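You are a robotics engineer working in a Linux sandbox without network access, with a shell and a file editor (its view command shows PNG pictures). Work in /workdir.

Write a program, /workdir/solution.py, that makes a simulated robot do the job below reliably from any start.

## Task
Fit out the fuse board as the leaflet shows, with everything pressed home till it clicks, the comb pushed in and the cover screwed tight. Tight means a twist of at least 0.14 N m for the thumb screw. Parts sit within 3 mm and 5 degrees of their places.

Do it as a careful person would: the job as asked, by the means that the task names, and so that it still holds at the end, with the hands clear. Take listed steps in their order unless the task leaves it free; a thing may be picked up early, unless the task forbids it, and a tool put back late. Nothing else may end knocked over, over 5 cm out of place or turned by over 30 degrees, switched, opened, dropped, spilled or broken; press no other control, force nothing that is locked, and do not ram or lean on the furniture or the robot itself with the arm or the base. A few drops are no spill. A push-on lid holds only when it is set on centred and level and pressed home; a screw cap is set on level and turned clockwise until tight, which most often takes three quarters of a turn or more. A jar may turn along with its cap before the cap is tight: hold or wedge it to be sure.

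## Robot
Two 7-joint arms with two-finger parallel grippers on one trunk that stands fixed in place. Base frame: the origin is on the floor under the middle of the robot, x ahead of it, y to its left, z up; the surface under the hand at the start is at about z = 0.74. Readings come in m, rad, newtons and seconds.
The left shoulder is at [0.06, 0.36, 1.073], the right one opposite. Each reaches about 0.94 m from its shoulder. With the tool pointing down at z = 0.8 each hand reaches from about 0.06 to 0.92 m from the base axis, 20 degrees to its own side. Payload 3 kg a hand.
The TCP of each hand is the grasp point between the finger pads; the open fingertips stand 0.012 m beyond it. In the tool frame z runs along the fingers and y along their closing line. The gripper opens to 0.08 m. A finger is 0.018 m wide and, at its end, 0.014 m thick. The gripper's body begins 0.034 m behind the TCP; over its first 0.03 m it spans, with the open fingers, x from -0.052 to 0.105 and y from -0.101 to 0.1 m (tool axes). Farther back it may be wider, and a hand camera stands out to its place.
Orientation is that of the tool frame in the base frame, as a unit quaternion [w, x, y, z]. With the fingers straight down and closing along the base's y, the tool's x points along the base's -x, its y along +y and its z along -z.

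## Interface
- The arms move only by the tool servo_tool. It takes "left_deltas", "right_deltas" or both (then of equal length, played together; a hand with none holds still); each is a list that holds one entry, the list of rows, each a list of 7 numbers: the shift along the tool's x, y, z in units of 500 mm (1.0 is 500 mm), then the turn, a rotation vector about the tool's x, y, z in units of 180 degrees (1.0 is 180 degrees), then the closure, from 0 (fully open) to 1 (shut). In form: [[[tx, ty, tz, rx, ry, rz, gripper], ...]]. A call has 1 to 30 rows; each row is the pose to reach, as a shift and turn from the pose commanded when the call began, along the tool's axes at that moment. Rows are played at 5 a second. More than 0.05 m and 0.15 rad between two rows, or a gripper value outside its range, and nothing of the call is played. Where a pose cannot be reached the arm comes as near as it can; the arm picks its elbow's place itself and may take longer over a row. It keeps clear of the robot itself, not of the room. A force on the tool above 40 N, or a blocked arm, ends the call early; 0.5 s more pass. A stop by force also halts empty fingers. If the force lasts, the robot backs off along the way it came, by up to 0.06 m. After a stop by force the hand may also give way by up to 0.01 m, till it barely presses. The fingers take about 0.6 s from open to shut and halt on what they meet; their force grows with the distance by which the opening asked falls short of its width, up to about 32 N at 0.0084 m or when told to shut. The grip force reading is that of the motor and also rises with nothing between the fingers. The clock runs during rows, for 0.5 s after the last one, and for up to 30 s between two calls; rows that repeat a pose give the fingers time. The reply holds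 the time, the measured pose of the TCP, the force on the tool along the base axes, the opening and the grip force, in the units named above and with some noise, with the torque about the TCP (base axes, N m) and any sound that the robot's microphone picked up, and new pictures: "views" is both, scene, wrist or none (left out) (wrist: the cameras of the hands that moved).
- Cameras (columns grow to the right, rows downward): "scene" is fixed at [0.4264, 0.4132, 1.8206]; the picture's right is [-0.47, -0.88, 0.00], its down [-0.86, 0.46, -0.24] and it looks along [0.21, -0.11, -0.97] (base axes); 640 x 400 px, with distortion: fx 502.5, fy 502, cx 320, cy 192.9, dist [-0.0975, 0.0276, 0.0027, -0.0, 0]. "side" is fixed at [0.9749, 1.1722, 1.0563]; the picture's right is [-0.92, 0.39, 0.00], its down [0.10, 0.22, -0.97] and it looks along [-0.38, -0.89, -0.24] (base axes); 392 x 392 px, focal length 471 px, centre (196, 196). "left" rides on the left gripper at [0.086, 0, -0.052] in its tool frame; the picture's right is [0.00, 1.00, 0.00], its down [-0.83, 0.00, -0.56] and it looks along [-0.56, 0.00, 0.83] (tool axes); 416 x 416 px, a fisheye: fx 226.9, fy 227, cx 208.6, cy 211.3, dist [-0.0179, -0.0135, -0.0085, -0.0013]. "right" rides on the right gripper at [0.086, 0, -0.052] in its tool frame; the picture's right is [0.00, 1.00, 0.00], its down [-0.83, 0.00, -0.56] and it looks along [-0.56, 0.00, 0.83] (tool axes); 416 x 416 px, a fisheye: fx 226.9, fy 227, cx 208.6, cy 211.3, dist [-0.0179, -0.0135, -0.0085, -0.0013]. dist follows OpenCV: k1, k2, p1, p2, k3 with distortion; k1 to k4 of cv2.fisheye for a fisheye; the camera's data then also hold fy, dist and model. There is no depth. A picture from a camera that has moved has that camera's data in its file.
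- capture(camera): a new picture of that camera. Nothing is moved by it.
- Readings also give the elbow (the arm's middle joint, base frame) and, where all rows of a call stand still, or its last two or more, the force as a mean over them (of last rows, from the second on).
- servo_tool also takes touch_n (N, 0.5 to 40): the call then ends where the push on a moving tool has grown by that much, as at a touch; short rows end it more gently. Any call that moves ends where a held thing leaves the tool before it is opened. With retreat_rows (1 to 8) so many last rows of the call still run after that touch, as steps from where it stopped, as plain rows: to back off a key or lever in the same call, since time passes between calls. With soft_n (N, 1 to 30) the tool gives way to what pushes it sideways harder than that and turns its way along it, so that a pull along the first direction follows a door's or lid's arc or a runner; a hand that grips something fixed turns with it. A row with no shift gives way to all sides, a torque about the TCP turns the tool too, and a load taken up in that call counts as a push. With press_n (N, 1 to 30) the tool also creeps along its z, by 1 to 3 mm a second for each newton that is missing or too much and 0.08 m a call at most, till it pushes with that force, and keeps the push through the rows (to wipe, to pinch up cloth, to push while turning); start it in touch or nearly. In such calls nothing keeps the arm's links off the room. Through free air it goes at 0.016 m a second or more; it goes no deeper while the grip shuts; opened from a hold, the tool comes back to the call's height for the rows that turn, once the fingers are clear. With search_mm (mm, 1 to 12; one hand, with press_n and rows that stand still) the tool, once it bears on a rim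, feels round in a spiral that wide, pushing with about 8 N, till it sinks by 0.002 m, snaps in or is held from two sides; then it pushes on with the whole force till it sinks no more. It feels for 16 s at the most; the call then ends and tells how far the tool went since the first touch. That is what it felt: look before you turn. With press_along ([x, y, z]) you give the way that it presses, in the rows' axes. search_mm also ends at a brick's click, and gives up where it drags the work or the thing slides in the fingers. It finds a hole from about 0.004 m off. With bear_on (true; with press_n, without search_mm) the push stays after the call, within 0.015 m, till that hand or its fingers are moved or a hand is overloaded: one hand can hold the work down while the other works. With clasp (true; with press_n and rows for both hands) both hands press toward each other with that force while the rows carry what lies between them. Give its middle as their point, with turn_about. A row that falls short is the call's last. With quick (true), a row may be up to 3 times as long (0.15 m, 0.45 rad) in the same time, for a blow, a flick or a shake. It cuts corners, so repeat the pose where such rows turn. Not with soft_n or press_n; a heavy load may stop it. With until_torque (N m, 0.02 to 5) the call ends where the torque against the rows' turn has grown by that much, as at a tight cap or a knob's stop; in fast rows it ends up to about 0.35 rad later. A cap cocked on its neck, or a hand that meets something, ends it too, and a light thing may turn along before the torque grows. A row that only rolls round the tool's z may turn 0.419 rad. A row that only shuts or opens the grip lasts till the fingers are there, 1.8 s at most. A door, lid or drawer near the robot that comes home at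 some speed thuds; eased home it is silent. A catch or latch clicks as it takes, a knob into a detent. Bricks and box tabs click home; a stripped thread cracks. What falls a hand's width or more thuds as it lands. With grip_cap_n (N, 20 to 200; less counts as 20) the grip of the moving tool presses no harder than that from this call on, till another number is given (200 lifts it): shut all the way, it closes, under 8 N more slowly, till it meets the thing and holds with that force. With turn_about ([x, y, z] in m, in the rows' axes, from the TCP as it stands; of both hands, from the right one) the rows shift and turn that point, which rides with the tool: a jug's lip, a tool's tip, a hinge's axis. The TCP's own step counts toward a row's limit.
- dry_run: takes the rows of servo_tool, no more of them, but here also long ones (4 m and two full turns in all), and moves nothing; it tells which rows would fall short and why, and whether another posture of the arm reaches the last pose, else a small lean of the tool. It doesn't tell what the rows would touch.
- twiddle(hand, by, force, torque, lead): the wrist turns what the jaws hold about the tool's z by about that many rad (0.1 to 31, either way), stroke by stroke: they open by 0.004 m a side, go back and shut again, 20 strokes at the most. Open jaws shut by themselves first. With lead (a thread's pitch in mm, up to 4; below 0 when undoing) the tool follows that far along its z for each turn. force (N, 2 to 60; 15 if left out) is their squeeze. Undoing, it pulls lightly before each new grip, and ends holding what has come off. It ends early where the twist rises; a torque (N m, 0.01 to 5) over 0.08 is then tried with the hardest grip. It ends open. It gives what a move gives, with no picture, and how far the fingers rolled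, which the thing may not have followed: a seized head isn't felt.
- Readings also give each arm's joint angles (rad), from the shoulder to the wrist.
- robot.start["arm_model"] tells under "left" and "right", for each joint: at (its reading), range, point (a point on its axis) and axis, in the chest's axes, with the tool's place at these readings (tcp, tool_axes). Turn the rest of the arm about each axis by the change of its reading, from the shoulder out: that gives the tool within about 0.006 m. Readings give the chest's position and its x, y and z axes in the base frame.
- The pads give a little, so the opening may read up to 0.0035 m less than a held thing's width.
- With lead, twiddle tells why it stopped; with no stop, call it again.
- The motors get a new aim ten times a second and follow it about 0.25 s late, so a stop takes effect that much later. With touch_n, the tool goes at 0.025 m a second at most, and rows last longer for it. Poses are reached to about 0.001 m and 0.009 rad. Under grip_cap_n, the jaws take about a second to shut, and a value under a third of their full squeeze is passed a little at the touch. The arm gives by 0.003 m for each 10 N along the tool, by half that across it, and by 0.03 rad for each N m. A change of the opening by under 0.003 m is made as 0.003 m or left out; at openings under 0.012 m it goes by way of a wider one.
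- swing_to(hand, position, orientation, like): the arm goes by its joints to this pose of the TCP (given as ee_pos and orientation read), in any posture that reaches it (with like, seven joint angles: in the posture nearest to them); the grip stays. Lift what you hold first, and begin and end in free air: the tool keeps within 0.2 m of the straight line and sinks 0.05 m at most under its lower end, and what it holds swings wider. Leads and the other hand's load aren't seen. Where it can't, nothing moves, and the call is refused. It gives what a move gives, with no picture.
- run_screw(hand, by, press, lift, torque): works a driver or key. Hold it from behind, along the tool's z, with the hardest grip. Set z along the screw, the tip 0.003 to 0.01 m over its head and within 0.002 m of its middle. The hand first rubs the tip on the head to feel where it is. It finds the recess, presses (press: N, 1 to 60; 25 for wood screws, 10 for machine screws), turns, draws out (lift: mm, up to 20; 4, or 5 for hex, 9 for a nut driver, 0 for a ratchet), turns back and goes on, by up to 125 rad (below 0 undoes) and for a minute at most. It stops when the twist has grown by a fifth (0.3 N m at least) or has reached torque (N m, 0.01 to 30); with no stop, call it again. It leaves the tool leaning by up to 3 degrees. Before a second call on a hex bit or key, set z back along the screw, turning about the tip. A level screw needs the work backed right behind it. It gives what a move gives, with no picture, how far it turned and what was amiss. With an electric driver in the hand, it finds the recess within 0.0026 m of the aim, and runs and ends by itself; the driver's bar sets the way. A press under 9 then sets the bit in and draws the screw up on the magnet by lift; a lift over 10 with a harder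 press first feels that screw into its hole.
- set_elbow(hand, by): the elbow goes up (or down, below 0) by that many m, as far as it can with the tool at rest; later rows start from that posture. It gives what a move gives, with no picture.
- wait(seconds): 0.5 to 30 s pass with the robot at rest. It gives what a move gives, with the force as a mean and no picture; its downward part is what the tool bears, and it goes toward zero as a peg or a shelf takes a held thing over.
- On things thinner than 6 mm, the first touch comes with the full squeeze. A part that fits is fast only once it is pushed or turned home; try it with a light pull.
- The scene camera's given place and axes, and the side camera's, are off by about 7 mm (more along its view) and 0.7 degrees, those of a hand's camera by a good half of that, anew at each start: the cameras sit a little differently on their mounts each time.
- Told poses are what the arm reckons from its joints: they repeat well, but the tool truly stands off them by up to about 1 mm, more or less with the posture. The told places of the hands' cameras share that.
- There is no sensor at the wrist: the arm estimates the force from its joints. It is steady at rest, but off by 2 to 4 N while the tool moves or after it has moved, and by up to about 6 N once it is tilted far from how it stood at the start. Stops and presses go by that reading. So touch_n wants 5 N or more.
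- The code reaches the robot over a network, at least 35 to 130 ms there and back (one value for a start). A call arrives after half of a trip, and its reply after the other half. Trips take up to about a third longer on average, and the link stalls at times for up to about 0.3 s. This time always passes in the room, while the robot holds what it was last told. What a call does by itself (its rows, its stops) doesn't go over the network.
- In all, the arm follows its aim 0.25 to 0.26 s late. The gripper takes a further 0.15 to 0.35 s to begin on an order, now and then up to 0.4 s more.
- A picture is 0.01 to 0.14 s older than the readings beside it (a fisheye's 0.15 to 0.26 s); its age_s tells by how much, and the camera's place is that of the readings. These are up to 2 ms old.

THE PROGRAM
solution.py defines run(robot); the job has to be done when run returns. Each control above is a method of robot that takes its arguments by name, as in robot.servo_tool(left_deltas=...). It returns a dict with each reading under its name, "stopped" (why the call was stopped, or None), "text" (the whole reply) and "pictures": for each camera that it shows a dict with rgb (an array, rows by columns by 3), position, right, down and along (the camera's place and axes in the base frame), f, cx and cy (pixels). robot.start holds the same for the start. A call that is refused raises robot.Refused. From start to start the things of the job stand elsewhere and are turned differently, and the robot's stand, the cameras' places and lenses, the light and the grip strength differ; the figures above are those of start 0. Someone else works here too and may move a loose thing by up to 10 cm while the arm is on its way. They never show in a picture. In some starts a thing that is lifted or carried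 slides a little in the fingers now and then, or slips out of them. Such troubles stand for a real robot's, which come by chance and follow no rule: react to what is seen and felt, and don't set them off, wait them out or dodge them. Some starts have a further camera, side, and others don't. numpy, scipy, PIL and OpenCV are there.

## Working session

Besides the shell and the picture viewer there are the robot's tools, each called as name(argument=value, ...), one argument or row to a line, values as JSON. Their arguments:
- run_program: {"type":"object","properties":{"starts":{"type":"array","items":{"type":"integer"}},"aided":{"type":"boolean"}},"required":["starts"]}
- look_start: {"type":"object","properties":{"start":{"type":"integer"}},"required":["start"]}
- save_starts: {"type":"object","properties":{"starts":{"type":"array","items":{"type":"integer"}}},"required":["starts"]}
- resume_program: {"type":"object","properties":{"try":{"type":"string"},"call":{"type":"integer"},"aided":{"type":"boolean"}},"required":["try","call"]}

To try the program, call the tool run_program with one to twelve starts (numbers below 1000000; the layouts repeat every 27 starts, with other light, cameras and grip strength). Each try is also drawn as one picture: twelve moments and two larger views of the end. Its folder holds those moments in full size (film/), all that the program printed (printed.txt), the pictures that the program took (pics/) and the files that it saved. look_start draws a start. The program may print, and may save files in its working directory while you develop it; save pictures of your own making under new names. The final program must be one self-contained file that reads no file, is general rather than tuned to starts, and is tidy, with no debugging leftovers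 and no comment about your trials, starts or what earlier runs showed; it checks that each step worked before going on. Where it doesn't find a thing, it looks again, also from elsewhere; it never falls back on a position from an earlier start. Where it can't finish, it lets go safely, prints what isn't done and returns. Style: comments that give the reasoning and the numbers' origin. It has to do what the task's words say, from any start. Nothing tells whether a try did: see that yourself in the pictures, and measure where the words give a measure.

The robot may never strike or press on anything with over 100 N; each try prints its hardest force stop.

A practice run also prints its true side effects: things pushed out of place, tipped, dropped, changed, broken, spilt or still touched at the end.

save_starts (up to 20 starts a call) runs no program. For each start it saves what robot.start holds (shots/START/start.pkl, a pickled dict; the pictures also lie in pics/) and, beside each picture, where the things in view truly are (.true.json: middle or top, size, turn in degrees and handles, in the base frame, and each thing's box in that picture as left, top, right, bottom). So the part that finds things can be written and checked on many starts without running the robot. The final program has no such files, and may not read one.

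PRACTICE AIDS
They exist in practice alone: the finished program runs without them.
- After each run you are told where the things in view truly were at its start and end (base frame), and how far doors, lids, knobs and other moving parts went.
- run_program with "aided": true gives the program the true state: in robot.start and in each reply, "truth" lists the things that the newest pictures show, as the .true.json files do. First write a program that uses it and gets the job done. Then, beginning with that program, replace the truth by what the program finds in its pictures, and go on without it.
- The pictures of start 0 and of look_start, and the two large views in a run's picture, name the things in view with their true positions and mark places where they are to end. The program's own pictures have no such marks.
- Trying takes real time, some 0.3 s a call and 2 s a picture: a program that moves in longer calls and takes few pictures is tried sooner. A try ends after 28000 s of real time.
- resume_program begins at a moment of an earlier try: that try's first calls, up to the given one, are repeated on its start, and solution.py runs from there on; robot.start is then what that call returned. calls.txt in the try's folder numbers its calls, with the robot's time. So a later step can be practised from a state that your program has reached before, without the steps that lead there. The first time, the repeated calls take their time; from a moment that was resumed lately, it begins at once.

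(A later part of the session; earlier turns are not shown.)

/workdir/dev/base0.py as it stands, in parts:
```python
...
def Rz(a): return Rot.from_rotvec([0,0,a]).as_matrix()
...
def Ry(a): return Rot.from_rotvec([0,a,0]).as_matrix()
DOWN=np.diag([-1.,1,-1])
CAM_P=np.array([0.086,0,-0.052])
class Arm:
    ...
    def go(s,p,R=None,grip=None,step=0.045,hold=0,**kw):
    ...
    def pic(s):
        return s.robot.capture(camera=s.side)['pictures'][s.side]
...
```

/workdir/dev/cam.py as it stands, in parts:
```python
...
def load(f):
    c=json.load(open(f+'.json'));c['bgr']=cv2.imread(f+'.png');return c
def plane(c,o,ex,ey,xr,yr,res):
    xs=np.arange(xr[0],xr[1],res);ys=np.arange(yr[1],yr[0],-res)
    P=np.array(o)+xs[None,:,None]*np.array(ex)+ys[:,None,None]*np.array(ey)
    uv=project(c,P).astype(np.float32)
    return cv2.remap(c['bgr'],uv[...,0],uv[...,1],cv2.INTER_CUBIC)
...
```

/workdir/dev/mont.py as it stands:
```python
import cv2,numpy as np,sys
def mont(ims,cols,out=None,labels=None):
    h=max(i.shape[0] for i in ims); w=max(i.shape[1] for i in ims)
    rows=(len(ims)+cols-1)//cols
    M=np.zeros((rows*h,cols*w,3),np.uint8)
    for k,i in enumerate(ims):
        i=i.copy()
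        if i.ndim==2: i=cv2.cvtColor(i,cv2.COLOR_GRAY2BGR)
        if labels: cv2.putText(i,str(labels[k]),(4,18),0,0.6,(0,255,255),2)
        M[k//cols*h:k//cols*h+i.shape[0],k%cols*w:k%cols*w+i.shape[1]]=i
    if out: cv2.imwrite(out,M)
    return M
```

run_program(
  starts=[0],
  aided=true,
)

```text
start 0: the program ran to its end; ended at 15 s after 14 calls; force stops 0; side effects: none; picture: runs/004_start0/film.png
truly, at the start (base frame, m): fuse board box middle [0.682, 0.244, 0.771], turned -140.0 degrees; comb busbar middle [0.517, 0.317, 0.748], turned -125.0 degrees; cable entry plate middle [0.564, 0.456, 0.753], turned -135.0 degrees; cable entry plate middle [0.584, 0.407, 0.753], turned -134.0 degrees; fuse board cover middle [0.914, 0.468, 0.763], turned -132.0 degrees; red main switch middle [0.603, -0.042, 0.778], turned -117.0 degrees; blue residual current switch middle [0.571, 0.091, 0.778], turned -140.0 degrees; yellow twenty-five amp breaker middle [0.425, 0.068, 0.778], turned -129.0 degrees; blue twenty amp breaker middle [0.502, 0.18, 0.778], turned -132.0 degrees; grey sixteen amp breaker middle [0.389, -0.031, 0.778], turned -149.0 degrees; grey sixteen amp breaker middle [0.473, 0.157, 0.778], turned -135.0 degrees; red ten amp breaker middle [0.515, 0.044, 0.778], turned -134.0 degrees; green six amp breaker middle [0.51, -0.071, 0.778], turned -169.0 degrees; blue neutral bar middle [0.379, 0.27, 0.752], turned -134.0 degrees; green earth bar middle [0.318, 0.084, 0.752], turned -106.0 degrees; blanking plug middle [0.67, 0.487, 0.748], turned -116.0 degrees
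truly, at the end (base frame, m): fuse board box middle [0.682, 0.244, 0.771], turned -140.0 degrees; comb busbar middle [0.517, 0.317, 0.748], turned -125.0 degrees; cable entry plate middle [0.564, 0.456, 0.753], turned -135.0 degrees; cable entry plate middle [0.584, 0.407, 0.753], turned -134.0 degrees; fuse board cover middle [0.914, 0.468, 0.763], turned -132.0 degrees; red main switch middle [0.603, -0.042, 0.778], turned -117.0 degrees; blue residual current switch middle [0.571, 0.091, 0.778], turned -140.0 degrees; yellow twenty-five amp breaker middle [0.425, 0.068, 0.778], turned -129.0 degrees; blue twenty amp breaker middle [0.502, 0.18, 0.778], turned -132.0 degrees; grey sixteen amp breaker middle [0.389, -0.031, 0.778], turned -149.0 degrees; grey sixteen amp breaker middle [0.473, 0.157, 0.778], turned -135.0 degrees; red ten amp breaker middle [0.515, 0.044, 0.778], turned -134.0 degrees; green six amp breaker middle [0.51, -0.071, 0.778], turned -169.0 degrees; blue neutral bar middle [0.379, 0.27, 0.752], turned -134.0 degrees; green earth bar middle [0.318, 0.084, 0.752], turned -106.0 degrees; blanking plug middle [0.67, 0.487, 0.748], turned -116.0 degrees
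], 'yaw': -132.0, 'tilt': 0, 'foot_top_z': [0.74, 0.787]}, {'name': 'red main switch', 'centre': [0.603, -0.042, 0.778], 'size': [0.035, 0.082, 0.076], 'yaw': -117.0, 'tilt': 0, 'foot_top_z': [0.74, 0.816]}, {'name': 'blue residual current switch', 'centre': [0.571, 0.091, 0.778], 'size': [0.035, 0.082, 0.076], 'yaw': -140.0, 'tilt': 0, 'foot_top_z': [0.74, 0.816]}, {'name': 'yellow twenty-five amp breaker', 'centre': [0.425, 0.068, 0.778], 'size': [0.017, 0.082, 0.076], 'yaw': -129.0, 'tilt': 0, 'foot_top_z': [0.74, 0.816]}, {'name': 'blue twenty amp breaker', 'centre': [0.502, 0.18, 0.778], 'size': [0.017, 0.082, 0.076], 'yaw': -132.0, 'tilt': 0, 'foot_top_z': [0.74, 0.816]}, {'name': 'grey sixteen amp breaker', 'centre': [0.389, -0.031, 0.778], 'size': [0.017, 0.082, 0.076], 'yaw': -149.0, 'tilt': 0, 'foot_top_z': [0.74, 0.816]}, {'name': 'grey sixteen amp breaker', 'centre': [0.473, 0.157, 0.778], 'size': [0.017, 0.082, 0.076], 'yaw': -135.0, 'tilt': 0, 'foot_top_z': [0.74, 0.816]}, {'name': 'red ten amp breaker', 'centre': [0.515, 0.044, 0.778], 'size': [0.017, 0.082, 0.076], 'yaw': -134.0, 'tilt': 0, 'foot_top_z': [0.74, 0.816]}, {'name': 'green six amp breaker', 'centre': [0.51, -0.071, 0.778], 'size': [0.017, 0.082, 0.076], 'yaw': -169.0, 'tilt': 0, 'foot_top_z': [0.74, 0.816]}, {'name': 'blue neutral bar', 'centre': [0.379, 0.27, 0.752], 'size': [0.085, 0.012, 0.024], 'yaw': -134.0, 'tilt': 0, 'foot_top_z': [0.74, 0.764]}, {'name': 'green earth bar', 'centre': [0.318, 0.084, 0.752], 'size': [0.085, 0.012, 0.024], 'yaw': -106.0, 'tilt': 0, 'foot_top_z': [0.74, 0.764]}, {'name': 'blanking plug', 'centre': [0.67, 0.487, 0.748], 'size': [0.017, 0.052, 0.017], 'yaw': -116.0, 'tilt': 0, 'foot_top_z': [0.74, 0.757]}]
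left t8.7 p [0.6499 0.2846 1.0688] err [ 0.   2.3 -1.2] rot 0.004 f [-0.8 -1.8 -0.1] o 0.08 q [-0.023  0.145  0.157  1.892 -0.026  1.108 -0.724] None
left t10.2 p [0.6817 0.2436 0.94  ] err [-0.3 -0.4  0. ] rot 0.006 f [-1.  -0.3  2.3] o 0.08 q [ 0.033  0.403  0.164  1.874 -0.084  0.873 -0.639] None
left t11.5 p [0.6956 0.2293 0.8602] err [0.7 0.6 0.2] rot 0.004 f [-1.   0.2  0.2] o 0.08 q [ 0.065  0.578  0.148  1.824 -0.119  0.752 -0.597] None
left t13.4 p [0.7486 0.2721 0.8601] err [ 0.1 -1.6  0.1] rot 0.009 f [-1.3 -0.8 -0.6] o 0.08 q [ 0.016  0.698  0.131  1.613 -0.113  0.833 -0.674] None
left t15.0 p [0.6408 0.1847 0.859 ] err [-0.4  1.  -1. ] rot 0.007 f [-0.7 -1.2 -0.4] o 0.08 q [ 0.129  0.475  0.169  2.011 -0.127  0.66  -0.492] None
```

```bash
cd /workdir; ls runs/004_start0 runs/004_start0/*/; cat runs/004_start0/calls.txt | cut -c1-200; cut -c1-700 runs/004_start0/printed.txt | head -50; python3 -c "
import sys,glob; sys.path.insert(0,'dev')
from mont import *
f=sorted(glob.glob('runs/004_start0/pics/*left.png'))[-5:]
mont([cv2.resize(cv2.imread(x),None,fx=1.6,fy=1.6,interpolation=cv2.INTER_CUBIC) for x in f],3,'/tmp/a.png',[x[-12:] for x in f])"
```

```text
runs/004_start0:
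calls.txt
film
film.png
pics
printed.txt
solution.py

runs/004_start0/film/:
00_0s.png
01_0s.png
02_5s.png
03_5s.png
04_5s.png
05_5s.png
06_10s.png
07_10s.png
08_10s.png
09_10s.png
10_15s.png
11_15s.png

runs/004_start0/pics/:
000_left.json
000_left.png
000_right.json
000_right.png
000_scene.json
000_scene.png
000_side.json
000_side.png
003_scene.json
003_scene.png
005_left.json
005_left.png
008_left.json
008_left.png
010_left.json
010_left.png
012_left.json
012_left.png
014_left.json
014_left.png
015_side.json
015_side.png
1 3.4 s servo_tool
2 5.0 s servo_tool
3 5.1 s capture
4 8.7 s servo_tool
5 8.8 s capture
6 10.2 s servo_tool
7 10.3 s capture
8 11.5 s servo_tool
9 11.7 s capture
10 13.4 s servo_tool
11 13.6 s capture
12 15.0 s servo_tool
13 15.1 s capture
14 15.2 s capture
<class 'list'> [{'name': 'fuse board box', 'centre': [0.682, 0.244, 0.771], 'size': [0.26, 0.19, 0.062], 'yaw': -140.0, 'tilt': 0, 'foot_top_z': [0.74, 0.802]}, {'name': 'comb busbar', 'centre': [0.517, 0.317, 0.748], 'size': [0.124, 0.02, 0.016], 'yaw': -125.0, 'tilt': 0, 'foot_top_z': [0.74, 0.756]}, {'name': 'cable entry plate', 'centre': [0.564, 0.456, 0.753], 'size': [0.064, 0.011, 0.026], 'yaw': -135.0, 'tilt': 0, 'foot_top_z': [0.74, 0.766]}, {'name': 'cable entry plate', 'centre': [0.584, 0.407, 0.753], 'size': [0.064, 0.011, 0.026], 'yaw': -134.0, 'tilt': 0, 'foot_top_z': [0.74, 0.766]}, {'name': 'f
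right t3.4 p [ 0.3508 -0.3503  1.0503] err [ 0.8 -0.3  0.3] rot 0.000 f [ 0.4  0.4 -2. ] o 0.08 q [ 0.175 -0.845 -0.136  2.845 -0.112  1.14   0.131] None
left t5.0 p [0.2998 0.5998 1.0996] err [-0.2 -0.2 -0.4] rot 0.005 f [ 0.5  0.3 -1. ] o 0.08 q [-0.524 -0.707 -0.23   2.628 -0.155  1.21  -0.646] None
clock: 5.0
left_ee_pos: [0.2998, 0.5998, 1.0996]
left_orientation: [0.002, 0.001, 1.0, -0.001]
left_force: [0.5, 0.3, -1.0]
left_ft_torque: [0.08, -0.04, -0.03]
left_opening: 0.08
left_finger_force: 0.1
left_joint angles: [-0.524, -0.707, -0.23, 2.628, -0.155, 1.21, -0.646]
left_elbow: [-0.0741, 0.304, 1.365]
right_ee_pos: [0.3508, -0.3501, 1.0501]
right_orientation: [0.0, 0.0, 1.0, 0.0]
right_force: [0.0, -0.1, -1.2]
right_ft_torque: [-0.02, 0.04, -0.01]
right_opening: 0.08
right_finger_force: 0.2
right_joint angles: [0.176, -0.845, -0.136, 2.847, -0.112, 1.14, 0.131]
right_elbow: [-0.117, -0.403, 1.3439]
left joints allow a turn about the tool's z of: [3.84, -3.84]
chest position: [0.0001, 0.0, 1.0728]
chest axes: [[1.0, 0.0001, -0.0001], [-0.0001, 1.0, 0.0], [0.0001, 0.0, 1.0]]
dict_keys(['stopped', 'text', 'clock', 'left_ee_pos', 'left_orientation', 'left_force', 'left_ft_torque', 'left_opening', 'left_finger_force', 'left_joint angles', 'left_elbow', 'right_ee_pos', 'right_orientation', 'right_force', 'right_ft_torque', 'right_opening', 'right_finger_force', 'right_joint angles', 'right_elbow', "left joints allow a turn about the tool's z of", 'chest position', 'chest axes', 'truth', 'pictures'])
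taken
[{'name': 'fuse board box', 'centre': [0.682, 0.244, 0.771], 'size': [0.26, 0.19, 0.062], 'yaw': -140.0, 'tilt': 0, 'foot_top_z': [0.74, 0.802]}, {'name': 'comb busbar', 'centre': [0.517, 0.317, 0.748], 'size': [0.124, 0.02, 0.016], 'yaw': -125.0, 'tilt': 0, 'foot_top_z': [0.74, 0.756]}, {'name': 'cable entry plate', 'centre': [0.564, 0.456, 0.753], 'size': [0.064, 0.011, 0.026], 'yaw': -135.0, 'tilt': 0, 'foot_top_z': [0.74, 0.766]}, {'name': 'cable entry plate', 'centre': [0.584, 0.407, 0.753], 'size': [0.064, 0.011, 0.026], 'yaw': -134.0, 'tilt': 0, 'foot_top_z': [0.74, 0.766]}, {'name': 'fuse board cover', 'centre': [0.914, 0.468, 0.763], 'size': [0.26, 0.19, 0.047], 'yaw': -132.0, 'tilt
left t8.7 p [0.6499 0.2846 1.0688] err [ 0.   2.3 -1.2] rot 0.004 f [-0.8 -1.8 -0.1] o 0.08 q [-0.023  0.145  0.157  1.892 -0.026  1.108 -0.724] None
left t10.2 p [0.6817 0.2436 0.94  ] err [-0.3 -0.4  0. ] rot 0.006 f [-1.  -0.3  2.3] o 0.08 q [ 0.033  0.403  0.164  1.874 -0.084  0.873 -0.639] None
left t11.5 p [0.6956 0.2293 0.8602] err [0.7 0.6 0.2] rot 0.004 f [-1.   0.2  0.2] o 0.08 q [ 0.065  0.578  0.148  1.824 -0.119  0.752 -0.597] None
left t13.4 p [0.7486 0.2721 0.8601] err [ 0.1 -1.6  0.1] rot 0.009 f [-1.3 -0.8 -0.6] o 0.08 q [ 0.016  0.698  0.131  1.613 -0.113  0.833 -0.674] None
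left t15.0 p [0.6408 0.1847 0.859 ] err [-0.4  1.  -1. ] rot 0.007 f [-0.7 -1.2 -0.4] o 0.08 q [ 0.129  0.475  0.169  2.011 -0.127  0.66  -0.492] None
```

View /tmp/a.png

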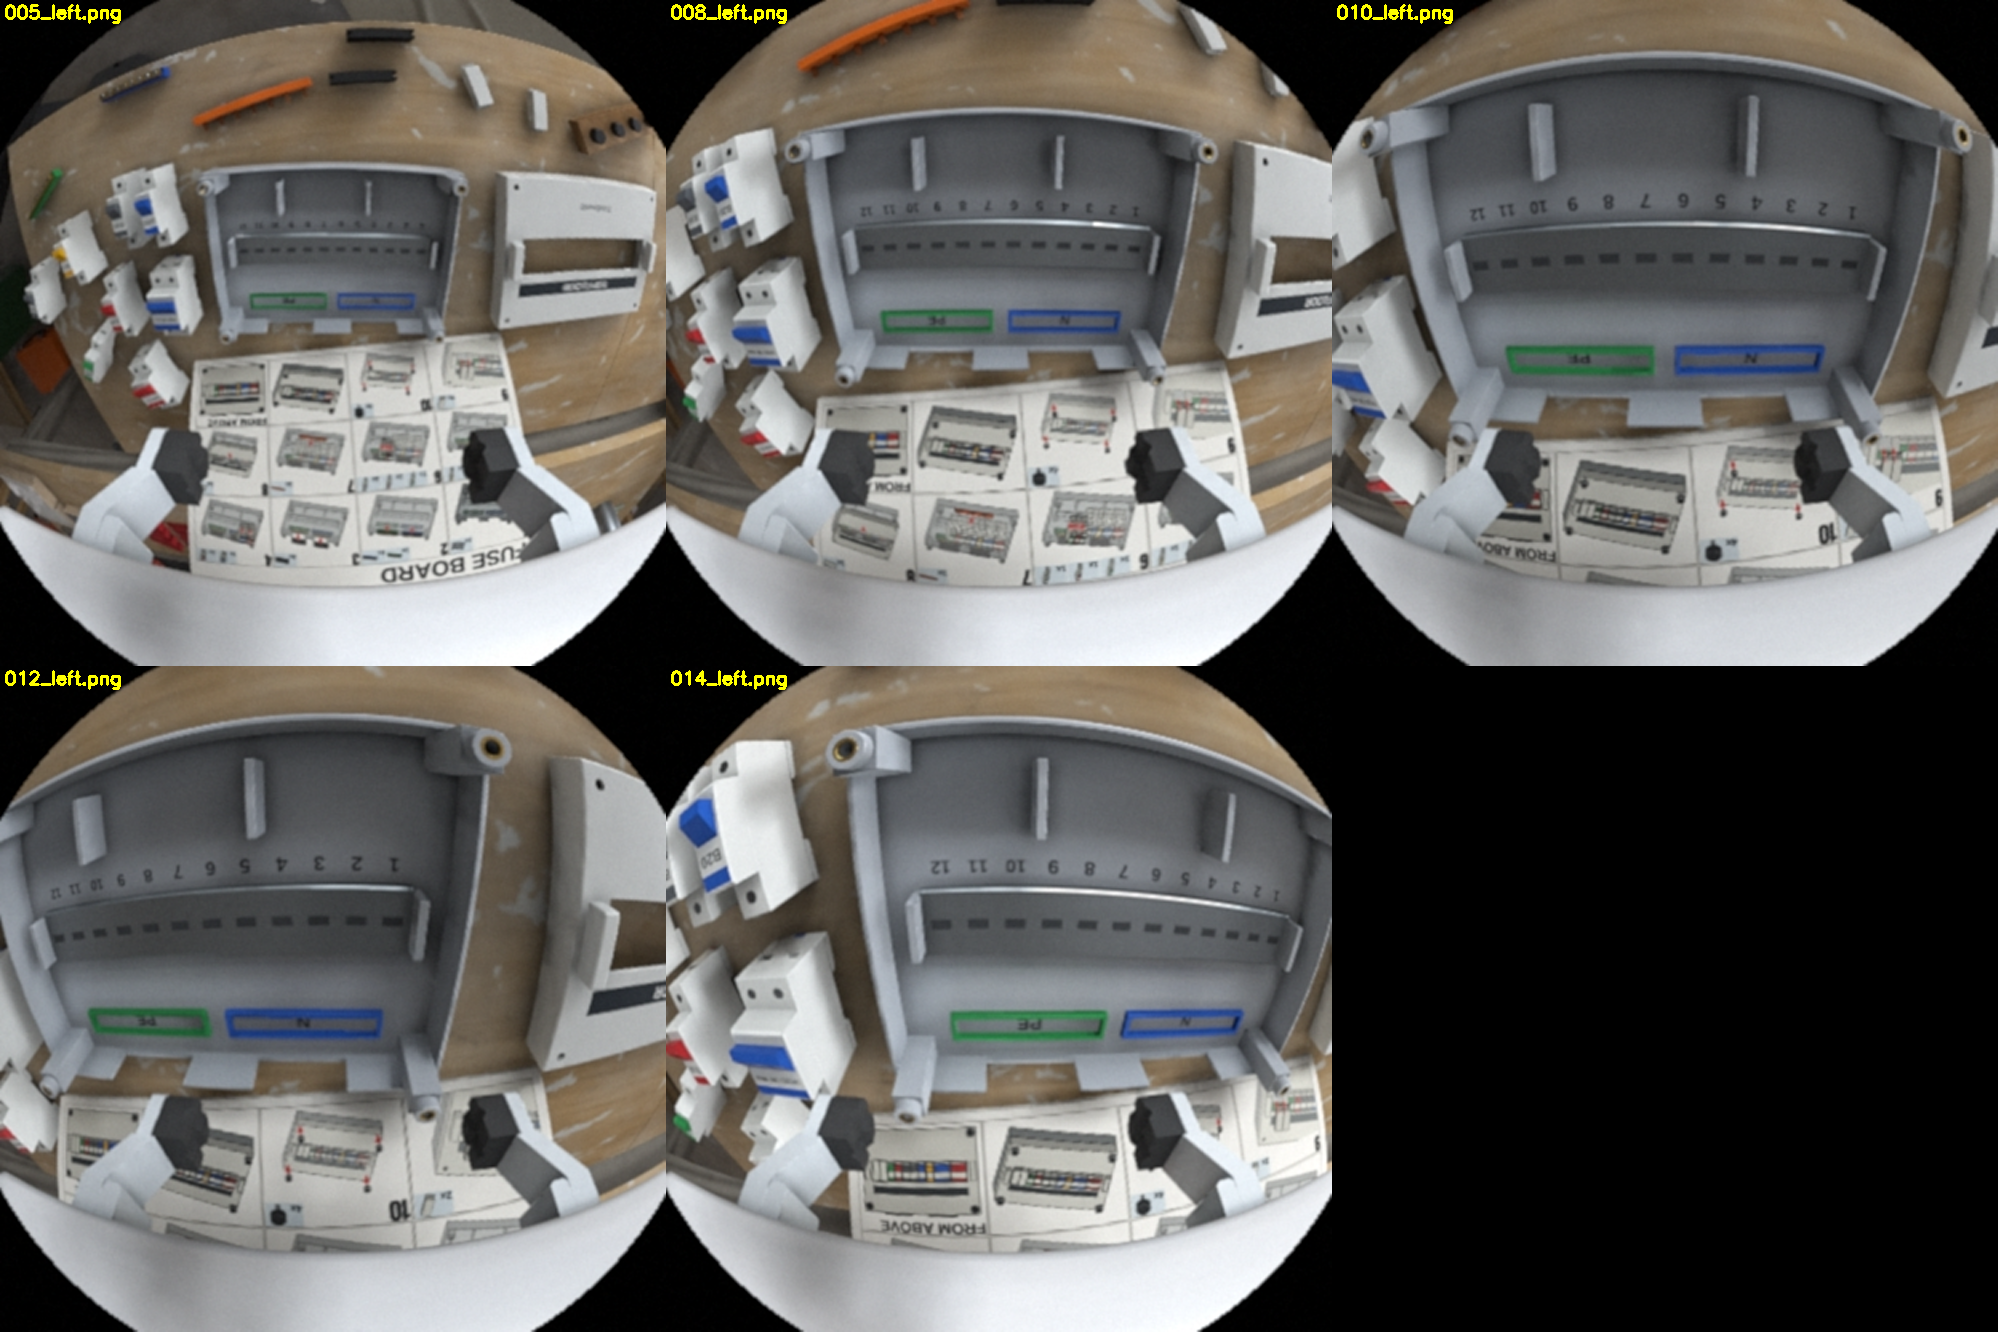

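```bash
cd /workdir; cat > dev/e1.py <<'E'
def run(robot):
    L=Arm(robot,'left'); Rr=Arm(robot,'right')
    Rr.go([0.35,-0.35,1.05])
    o=np.array([0.931,0.281,0.745]); ex=np.array([-0.29,-0.3103,0]);ex/=np.linalg.norm(ex)
    back=np.array([-ex[1],ex[0],0]); a=np.radians(28)
    ey=back*np.sin(a)+np.array([0,0,np.cos(a)]); n=np.cross(ex,ey)
    yaw=np.arctan2(back[1],back[0])
    R=Rz(yaw)@Ry(np.radians(-20))@DOWN
    first=True
    for j,v in enumerate([0.235,0.15,0.075]):
        for i in (range(4) if j%2==0 else range(3,-1,-1)):
            cam=o+ex*(0.053+0.106*i)+ey*v+n*0.135
            if first: L.go(cam-R@CAM_P+n*0.1,R); L.pic(); first=False
            L.go(cam-R@CAM_P,R,hold=1); L.pic()
E
cat dev/base0.py dev/e1.py > solution.py
```

```text
(no output)
```

run_program(
  starts=[0],
)

```text
start 0: the program ran to its end; ended at 25 s after 27 calls; force stops 0; side effects: none; picture: runs/005_start0/film.png
truly, at the start (base frame, m): fuse board box middle [0.682, 0.244, 0.771], turned -140.0 degrees; comb busbar middle [0.517, 0.317, 0.748], turned -125.0 degrees; cable entry plate middle [0.564, 0.456, 0.753], turned -135.0 degrees; cable entry plate middle [0.584, 0.407, 0.753], turned -134.0 degrees; fuse board cover middle [0.914, 0.468, 0.763], turned -132.0 degrees; red main switch middle [0.603, -0.042, 0.778], turned -117.0 degrees; blue residual current switch middle [0.571, 0.091, 0.778], turned -140.0 degrees; yellow twenty-five amp breaker middle [0.425, 0.068, 0.778], turned -129.0 degrees; blue twenty amp breaker middle [0.502, 0.18, 0.778], turned -132.0 degrees; grey sixteen amp breaker middle [0.389, -0.031, 0.778], turned -149.0 degrees; grey sixteen amp breaker middle [0.473, 0.157, 0.778], turned -135.0 degrees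; red ten amp breaker middle [0.515, 0.044, 0.778], turned -134.0 degrees; green six amp breaker middle [0.51, -0.071, 0.778], turned -169.0 degrees; blue neutral bar middle [0.379, 0.27, 0.752], turned -134.0 degrees; green earth bar middle [0.318, 0.084, 0.752], turned -106.0 degrees; blanking plug middle [0.67, 0.487, 0.748], turned -116.0 degrees
truly, at the end (base frame, m): fuse board box middle [0.682, 0.244, 0.771], turned -140.0 degrees; comb busbar middle [0.517, 0.317, 0.748], turned -125.0 degrees; cable entry plate middle [0.564, 0.456, 0.753], turned -135.0 degrees; cable entry plate middle [0.584, 0.407, 0.753], turned -134.0 degrees; fuse board cover middle [0.914, 0.468, 0.763], turned -132.0 degrees; red main switch middle [0.603, -0.042, 0.778], turned -117.0 degrees; blue residual current switch middle [0.571, 0.091, 0.778], turned -140.0 degrees; yellow twenty-five amp breaker middle [0.425, 0.068, 0.778], turned -129.0 degrees; blue twenty amp breaker middle [0.502, 0.18, 0.778], turned -132.0 degrees; grey sixteen amp breaker middle [0.389, -0.031, 0.778], turned -149.0 degrees; grey sixteen amp breaker middle [0.473, 0.157, 0.778], turned -135.0 degrees; red ten amp breaker middle [0.515, 0.044, 0.778], turned -134.0 degrees; green six amp breaker middle [0.51, -0.071, 0.778], turned -169.0 degrees; blue neutral bar middle [0.379, 0.27, 0.752], turned -134.0 degrees; green earth bar middle [0.318, 0.084, 0.752], turned -106.0 degrees; blanking plug middle [0.67, 0.487, 0.748], turned -116.0 degrees
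right t3.4 p [ 0.3508 -0.3503  1.0503] err [ 0.8 -0.3  0.3] rot 0.000 f [ 0.4  0.4 -2. ] o 0.08 q [ 0.175 -0.845 -0.136  2.845 -0.112  1.14   0.131] None
left t6.5 p [0.8958 0.2408 1.0435] err [-0.1 -0.5  0.1] rot 0.002 f [-2.1  0.1  0.3] o 0.08 q [ 0.012  1.028  0.227  0.642  0.014  1.199 -0.651] None
left t7.7 p [0.8991 0.2382 1.0407] err [-61.3  57.2  44.3] rot 0.001 f [-0.7 -0.4 -0.1] o 0.08 q [ 0.04   1.136  0.222  0.452  0.007  1.279 -0.646] None
left t9.4 p [0.8873 0.1261 1.0032] err [-0.7 22.5  6.8] rot 0.005 f [-0.1  0.  -0.7] o 0.08 q [ 0.187  1.185  0.202  0.466 -0.019  1.187 -0.511] None
left t11.4 p [0.8153 0.0268 0.9966] err [-0.3  0.7  0.2] rot 0.002 f [-2.3  0.8 -1.9] o 0.08 q [ 0.283  0.829  0.178  1.126 -0.012  0.864 -0.361] None
left t13.0 p [ 0.7431 -0.0515  0.9968] err [-0.1 -0.2  0.4] rot 0.005 f [-2.2  0.3  0.1] o 0.08 q [ 0.403  0.702  0.173  1.351 -0.049  0.754 -0.204] None
left t14.3 p [ 0.7138 -0.0235  0.9216] err [-0.3  0.6  0.2] rot 0.006 f [ 0.3 -1.8  0.9] o 0.08 q [ 0.372  0.672  0.176  1.606 -0.045  0.538 -0.223] None
left t16.0 p [0.7871 0.0527 0.9205] err [ 0.6 -0.7 -0.9] rot 0.007 f [-1.4 -0.5 -0.3] o 0.08 q [ 0.227  0.78   0.204  1.419 -0.003  0.63  -0.401] None
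left t17.7 p [0.8582 0.1313 0.9218] err [-0.6  0.5  0.4] rot 0.006 f [-0.7 -1.1  0.6] o 0.08 q [ 0.126  0.956  0.209  1.094  0.01   0.799 -0.539] None
left t19.2 p [0.9045 0.1836 0.9213] err [-26.7 -24.7  -0.1] rot 0.009 f [-0.7 -1.6  0.6] o 0.08 q [ 0.117  1.285  0.194  0.485  0.003  1.087 -0.611] None
left t20.6 p [0.906  0.2317 0.8549] err [ 0.5 -0.6 -0.2] rot 0.007 f [-1.2 -0.1 -0.8] o 0.08 q [ 0.044  1.262  0.18   0.696  0.059  0.913 -0.702] None
left t22.2 p [0.8327 0.1552 0.8556] err [-0.4  0.3  0.5] rot 0.003 f [-2.9 -0.4 -0.6] o 0.08 q [ 0.103  0.929  0.187  1.319  0.061  0.604 -0.607] None
left t23.7 p [0.7602 0.077  0.8551] err [-0.5 -0.4 -0. ] rot 0.002 f [-1.6 -0.8  0.3] o 0.08 q [ 0.223  0.782  0.175  1.6    0.047  0.445 -0.463] None
left t25.3 p [6.888e-01 3.000e-04 8.549e-01] err [ 0.4  0.3 -0.2] rot 0.002 f [-1.7 -1.  -0.5] o 0.08 q [ 0.387  0.695  0.136  1.765  0.017  0.349 -0.29 ] None
```

```bash
cd /workdir; cat > dev/leaf.py <<'E'
import sys,glob; sys.path.insert(0,'dev')
from cam import *; from mont import *
o=np.array([0.931,0.281,0.745]); ex=np.array([-0.29,-0.3103,0]);ex/=np.linalg.norm(ex)
back=np.array([-ex[1],ex[0],0]); a=np.radians(28)
ey=back*np.sin(a)+np.array([0,0,np.cos(a)])
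f=sorted(glob.glob('runs/005_start0/pics/*left.png'))[2:]
k=0;ims={}
for j,v in enumerate([0.235,0.15,0.05]):
    for i in (range(4) if j%2==0 else range(3,-1,-1)):
        c=load(f[k][:-4]);k+=1
        ims[j*4+i]=plane(c,o+ex*(0.053+0.106*i)+ey*[0.225,0.135,0.045][j],ex,ey,(-.06,.06),(-.05,.05),0.00015)
for j in range(3): mont([ims[j*4+i] for i in range(4)],2,f'/tmp/m{j}.png')
E
python3 dev/leaf.py
```

```text
(no output)
```

View /tmp/m0.png

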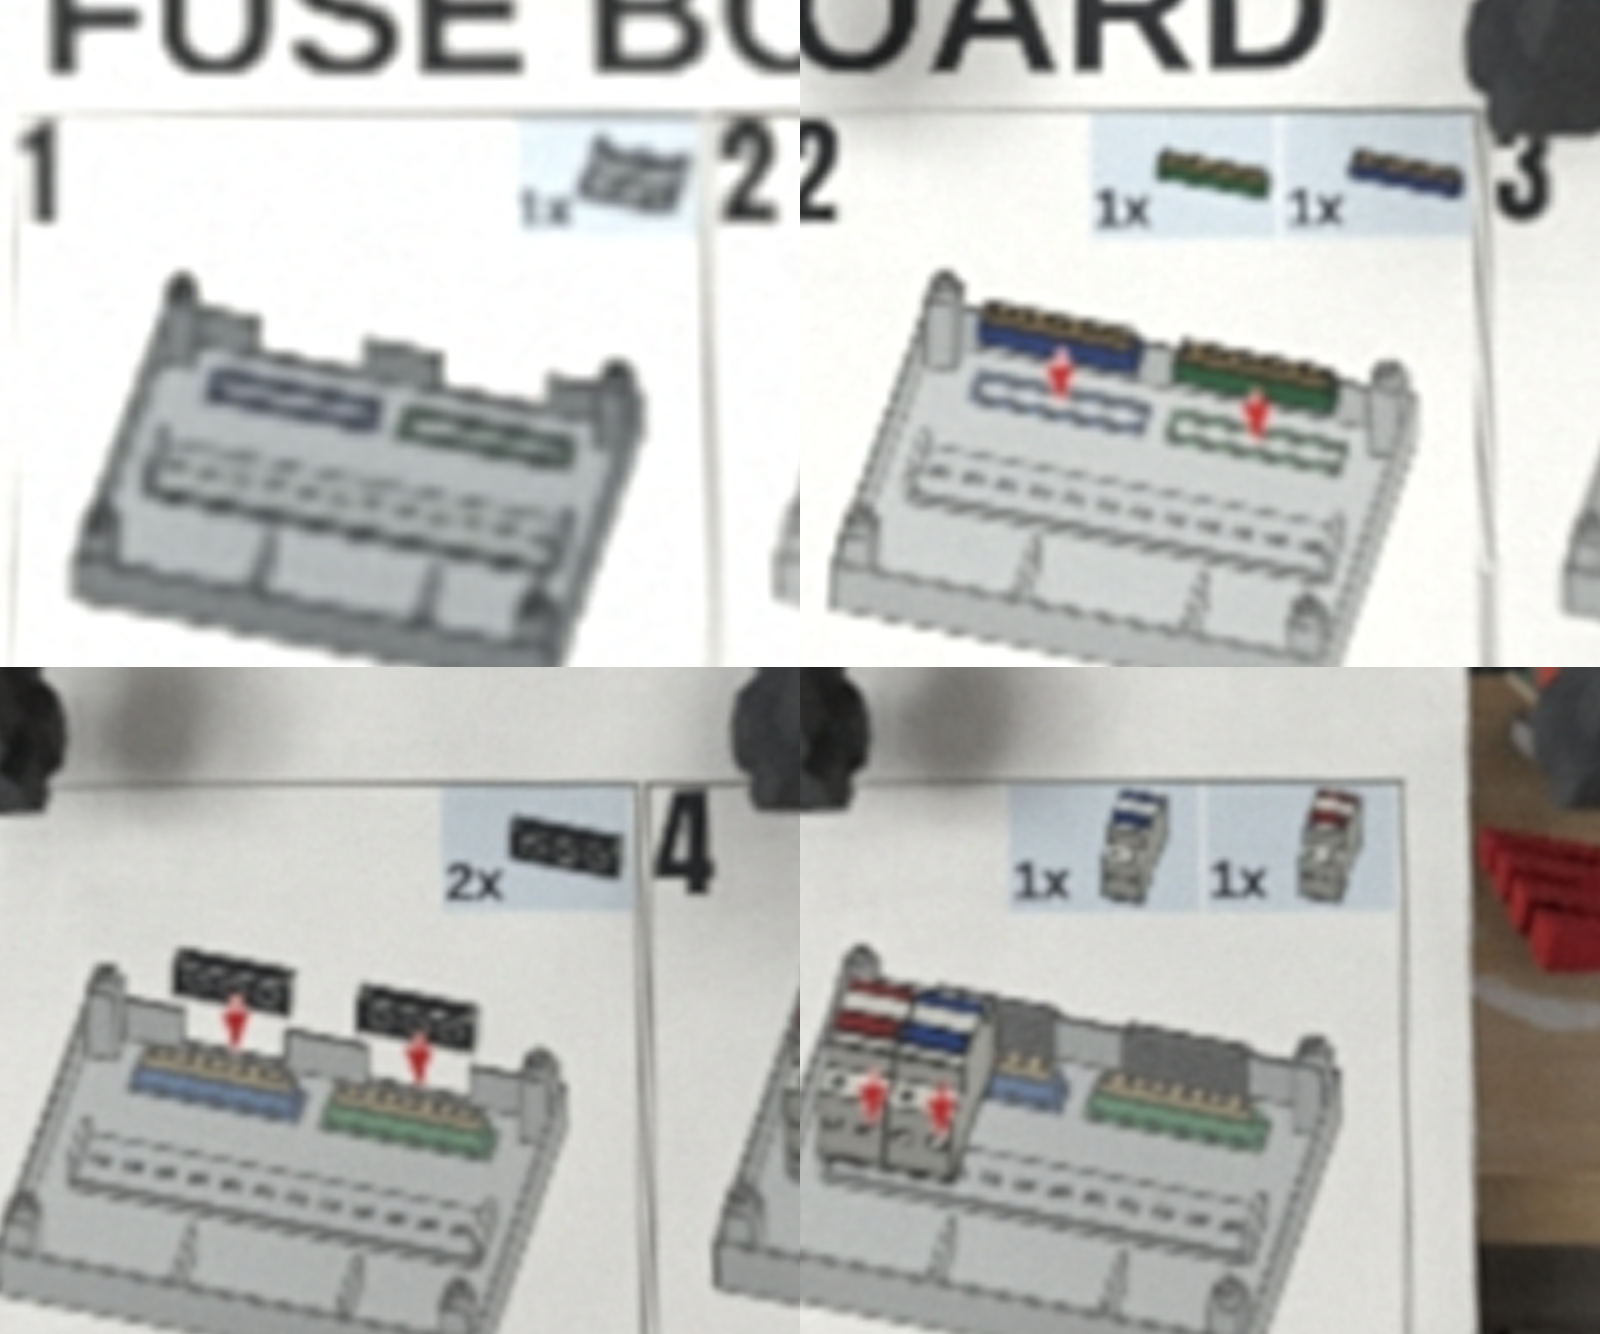

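View /tmp/m1.png

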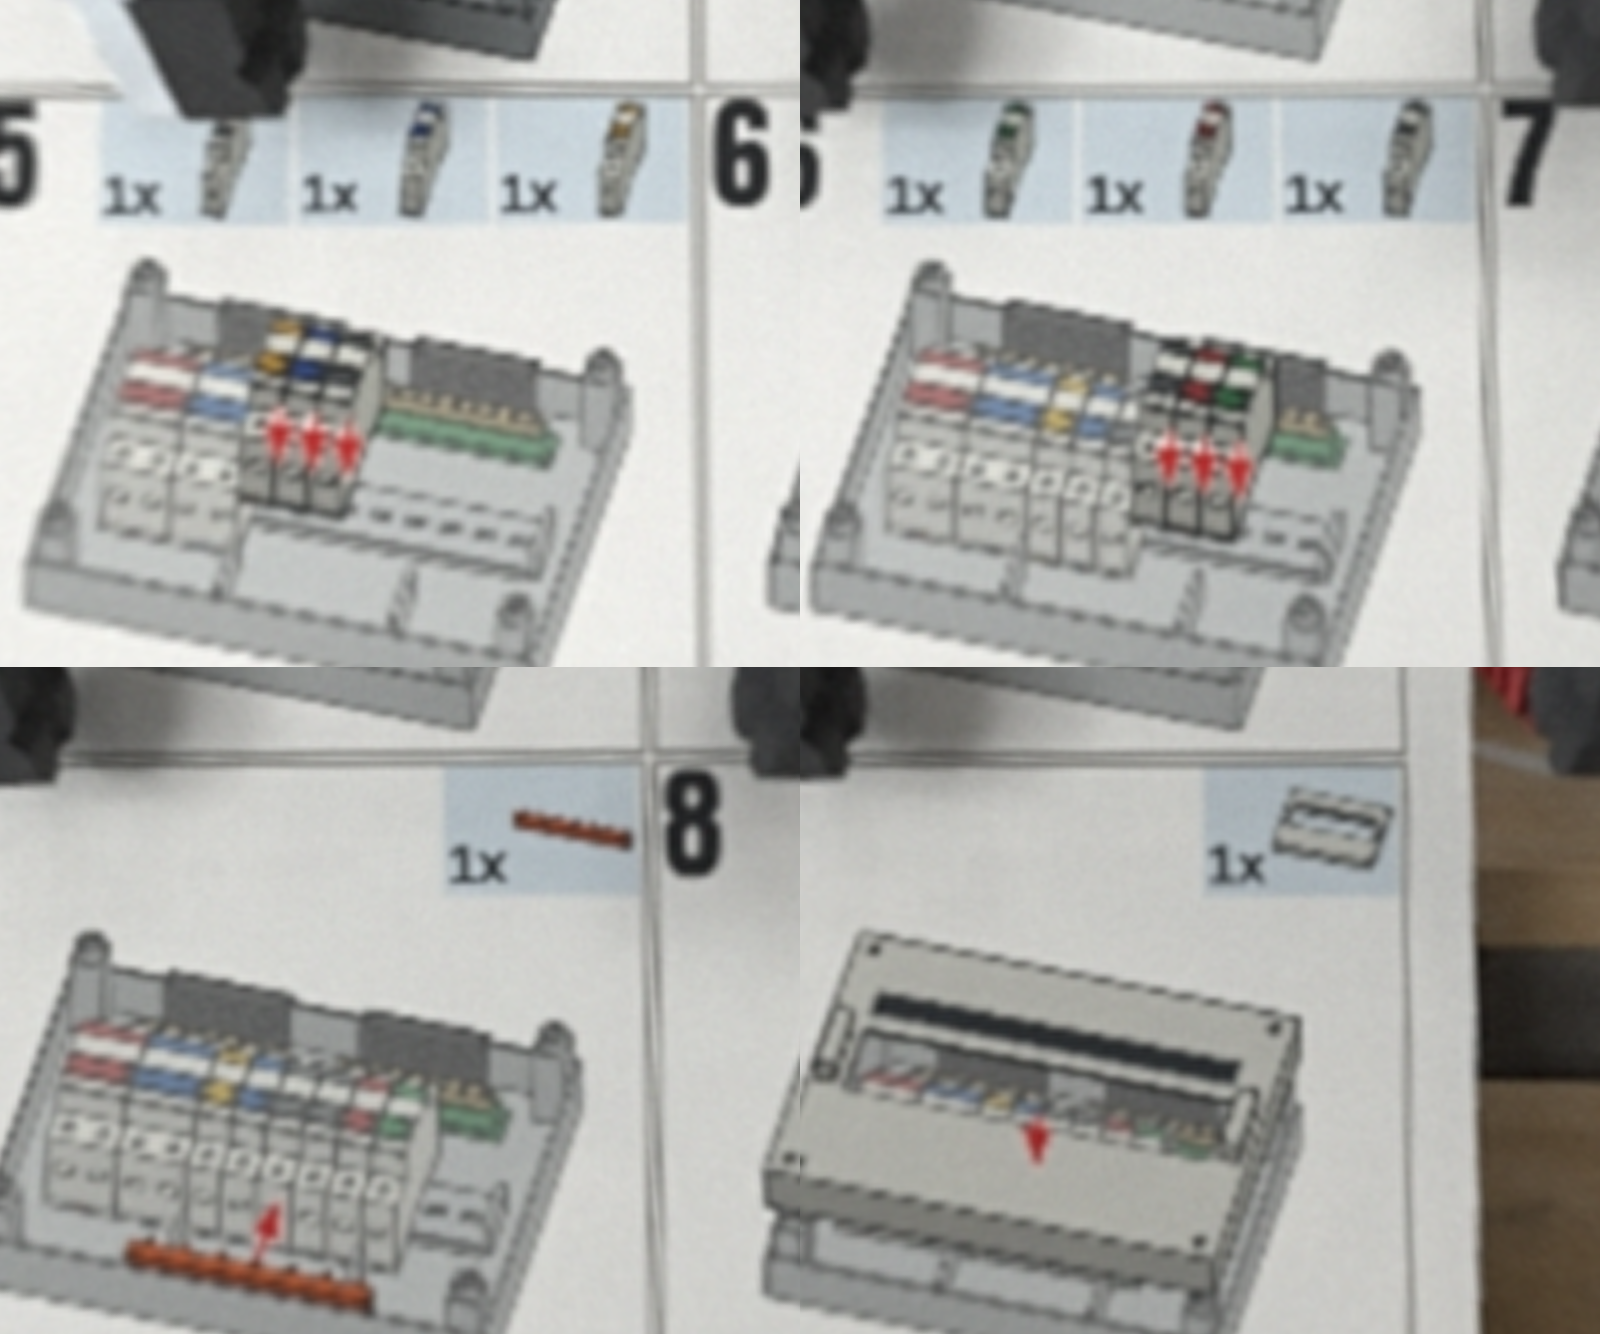

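View /tmp/m2.png

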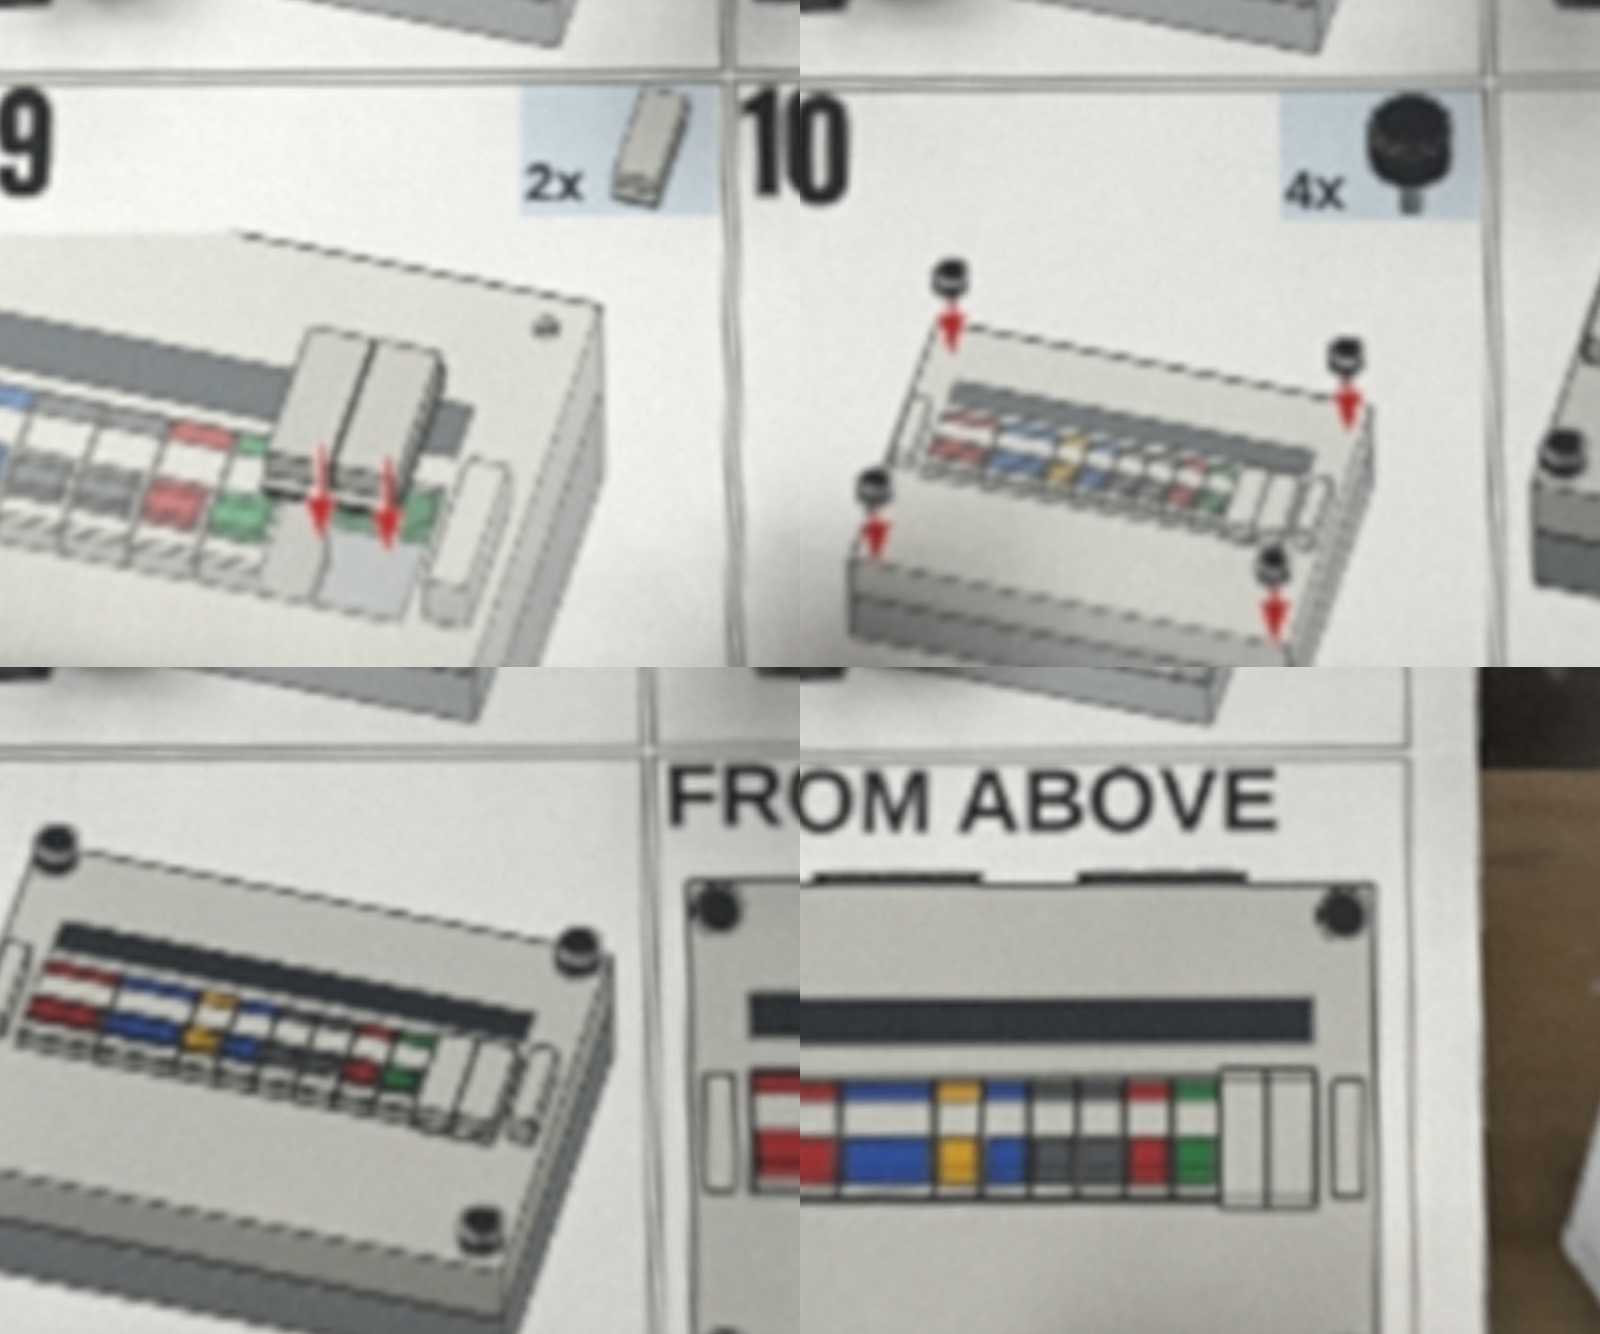

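```bash
cd /workdir; cat > dev/leaf2.py <<'E'
import sys,glob; sys.path.insert(0,'dev')
from cam import *; from mont import *
o=np.array([0.931,0.281,0.745]); ex=np.array([-0.29,-0.3103,0]);ex/=np.linalg.norm(ex)
back=np.array([-ex[1],ex[0],0]); a=np.radians(28)
ey=back*np.sin(a)+np.array([0,0,np.cos(a)])
ims=[]
for s in range(40):
    c=load(f'shots/{s}/pics/000_scene')
    ims.append(plane(c,o+ex*0.37+ey*0.045,ex,ey,(-.09,.09),(-.06,.06),0.0006))
mont(ims,6,'/tmp/m0.png',list(range(40)))
E
python3 dev/leaf2.py
cat > dev/e1.py <<'E'
def view(A,T,yaw,tilt,d):
    R=Rz(np.radians(yaw))@Ry(np.radians(-tilt))@DOWN
    cam=np.array(T)-R@np.array([-0.56,0,0.83])*d
    A.go(cam-R@CAM_P,R,hold=2); return A.pic()
def run(robot):
    L=Arm(robot,'left'); Rr=Arm(robot,'right')
    Rr.go([0.35,-0.45,1.05])
    c=np.array([0.682,0.244,0.74]); B=Rz(np.radians(-140))
    for yaw,tilt,d in [(-50,0,.27),(-50,-20,.25),(-10,0,.25),(40,0,.25),(40,-20,.22),(90,0,.25),(-50,20,.25),(-95,0,.25),(-140,0,.25),(-140,-20,.22),(-185,0,.25)]:
        view(L,c+[0,0,0.02],yaw,tilt,d)
    # comb, plate, plug, screws, bar
    for T,yaw0,d in [([0.517,0.317,0.748],-35,.15),([0.584,0.407,0.753],-44,.12),([0.67,0.487,0.748],-26,.12),([0.80,0.61,0.77],-30,.13),([0.379,0.27,0.752],-44,.12)]:
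        for dy,tilt in [(-90,0),(-45,0),(0,-25),(0,15),(60,0)]:
            p=L.p.copy(); p[2]=0.88; L.go(p)
            R=Rz(np.radians(yaw0+dy))@Ry(np.radians(-tilt))@DOWN
            tcp=np.array(T)-R@np.array([-0.56,0,0.83])*d-R@CAM_P
            tcp[2]=max(tcp[2],0.80)
            L.go([tcp[0],tcp[1],0.88],R); L.go(tcp,R,hold=2,touch_n=8); r=robot.capture(camera='left')
        print([(t['name'],t['centre'],t['size'],t['yaw'],t.get('handles')) for t in r['truth']])
    L.go(L.p+[0,0,0.15])
    for yaw,tilt,d in [(-42,0,.22),(0,0,.22),(20,-10,.2),(-90,0,.2)]:
        view(L,[0.88,0.43,0.77],yaw,tilt,d)
E
cat dev/base0.py dev/e1.py > solution.py
```

```text
(no output)
```

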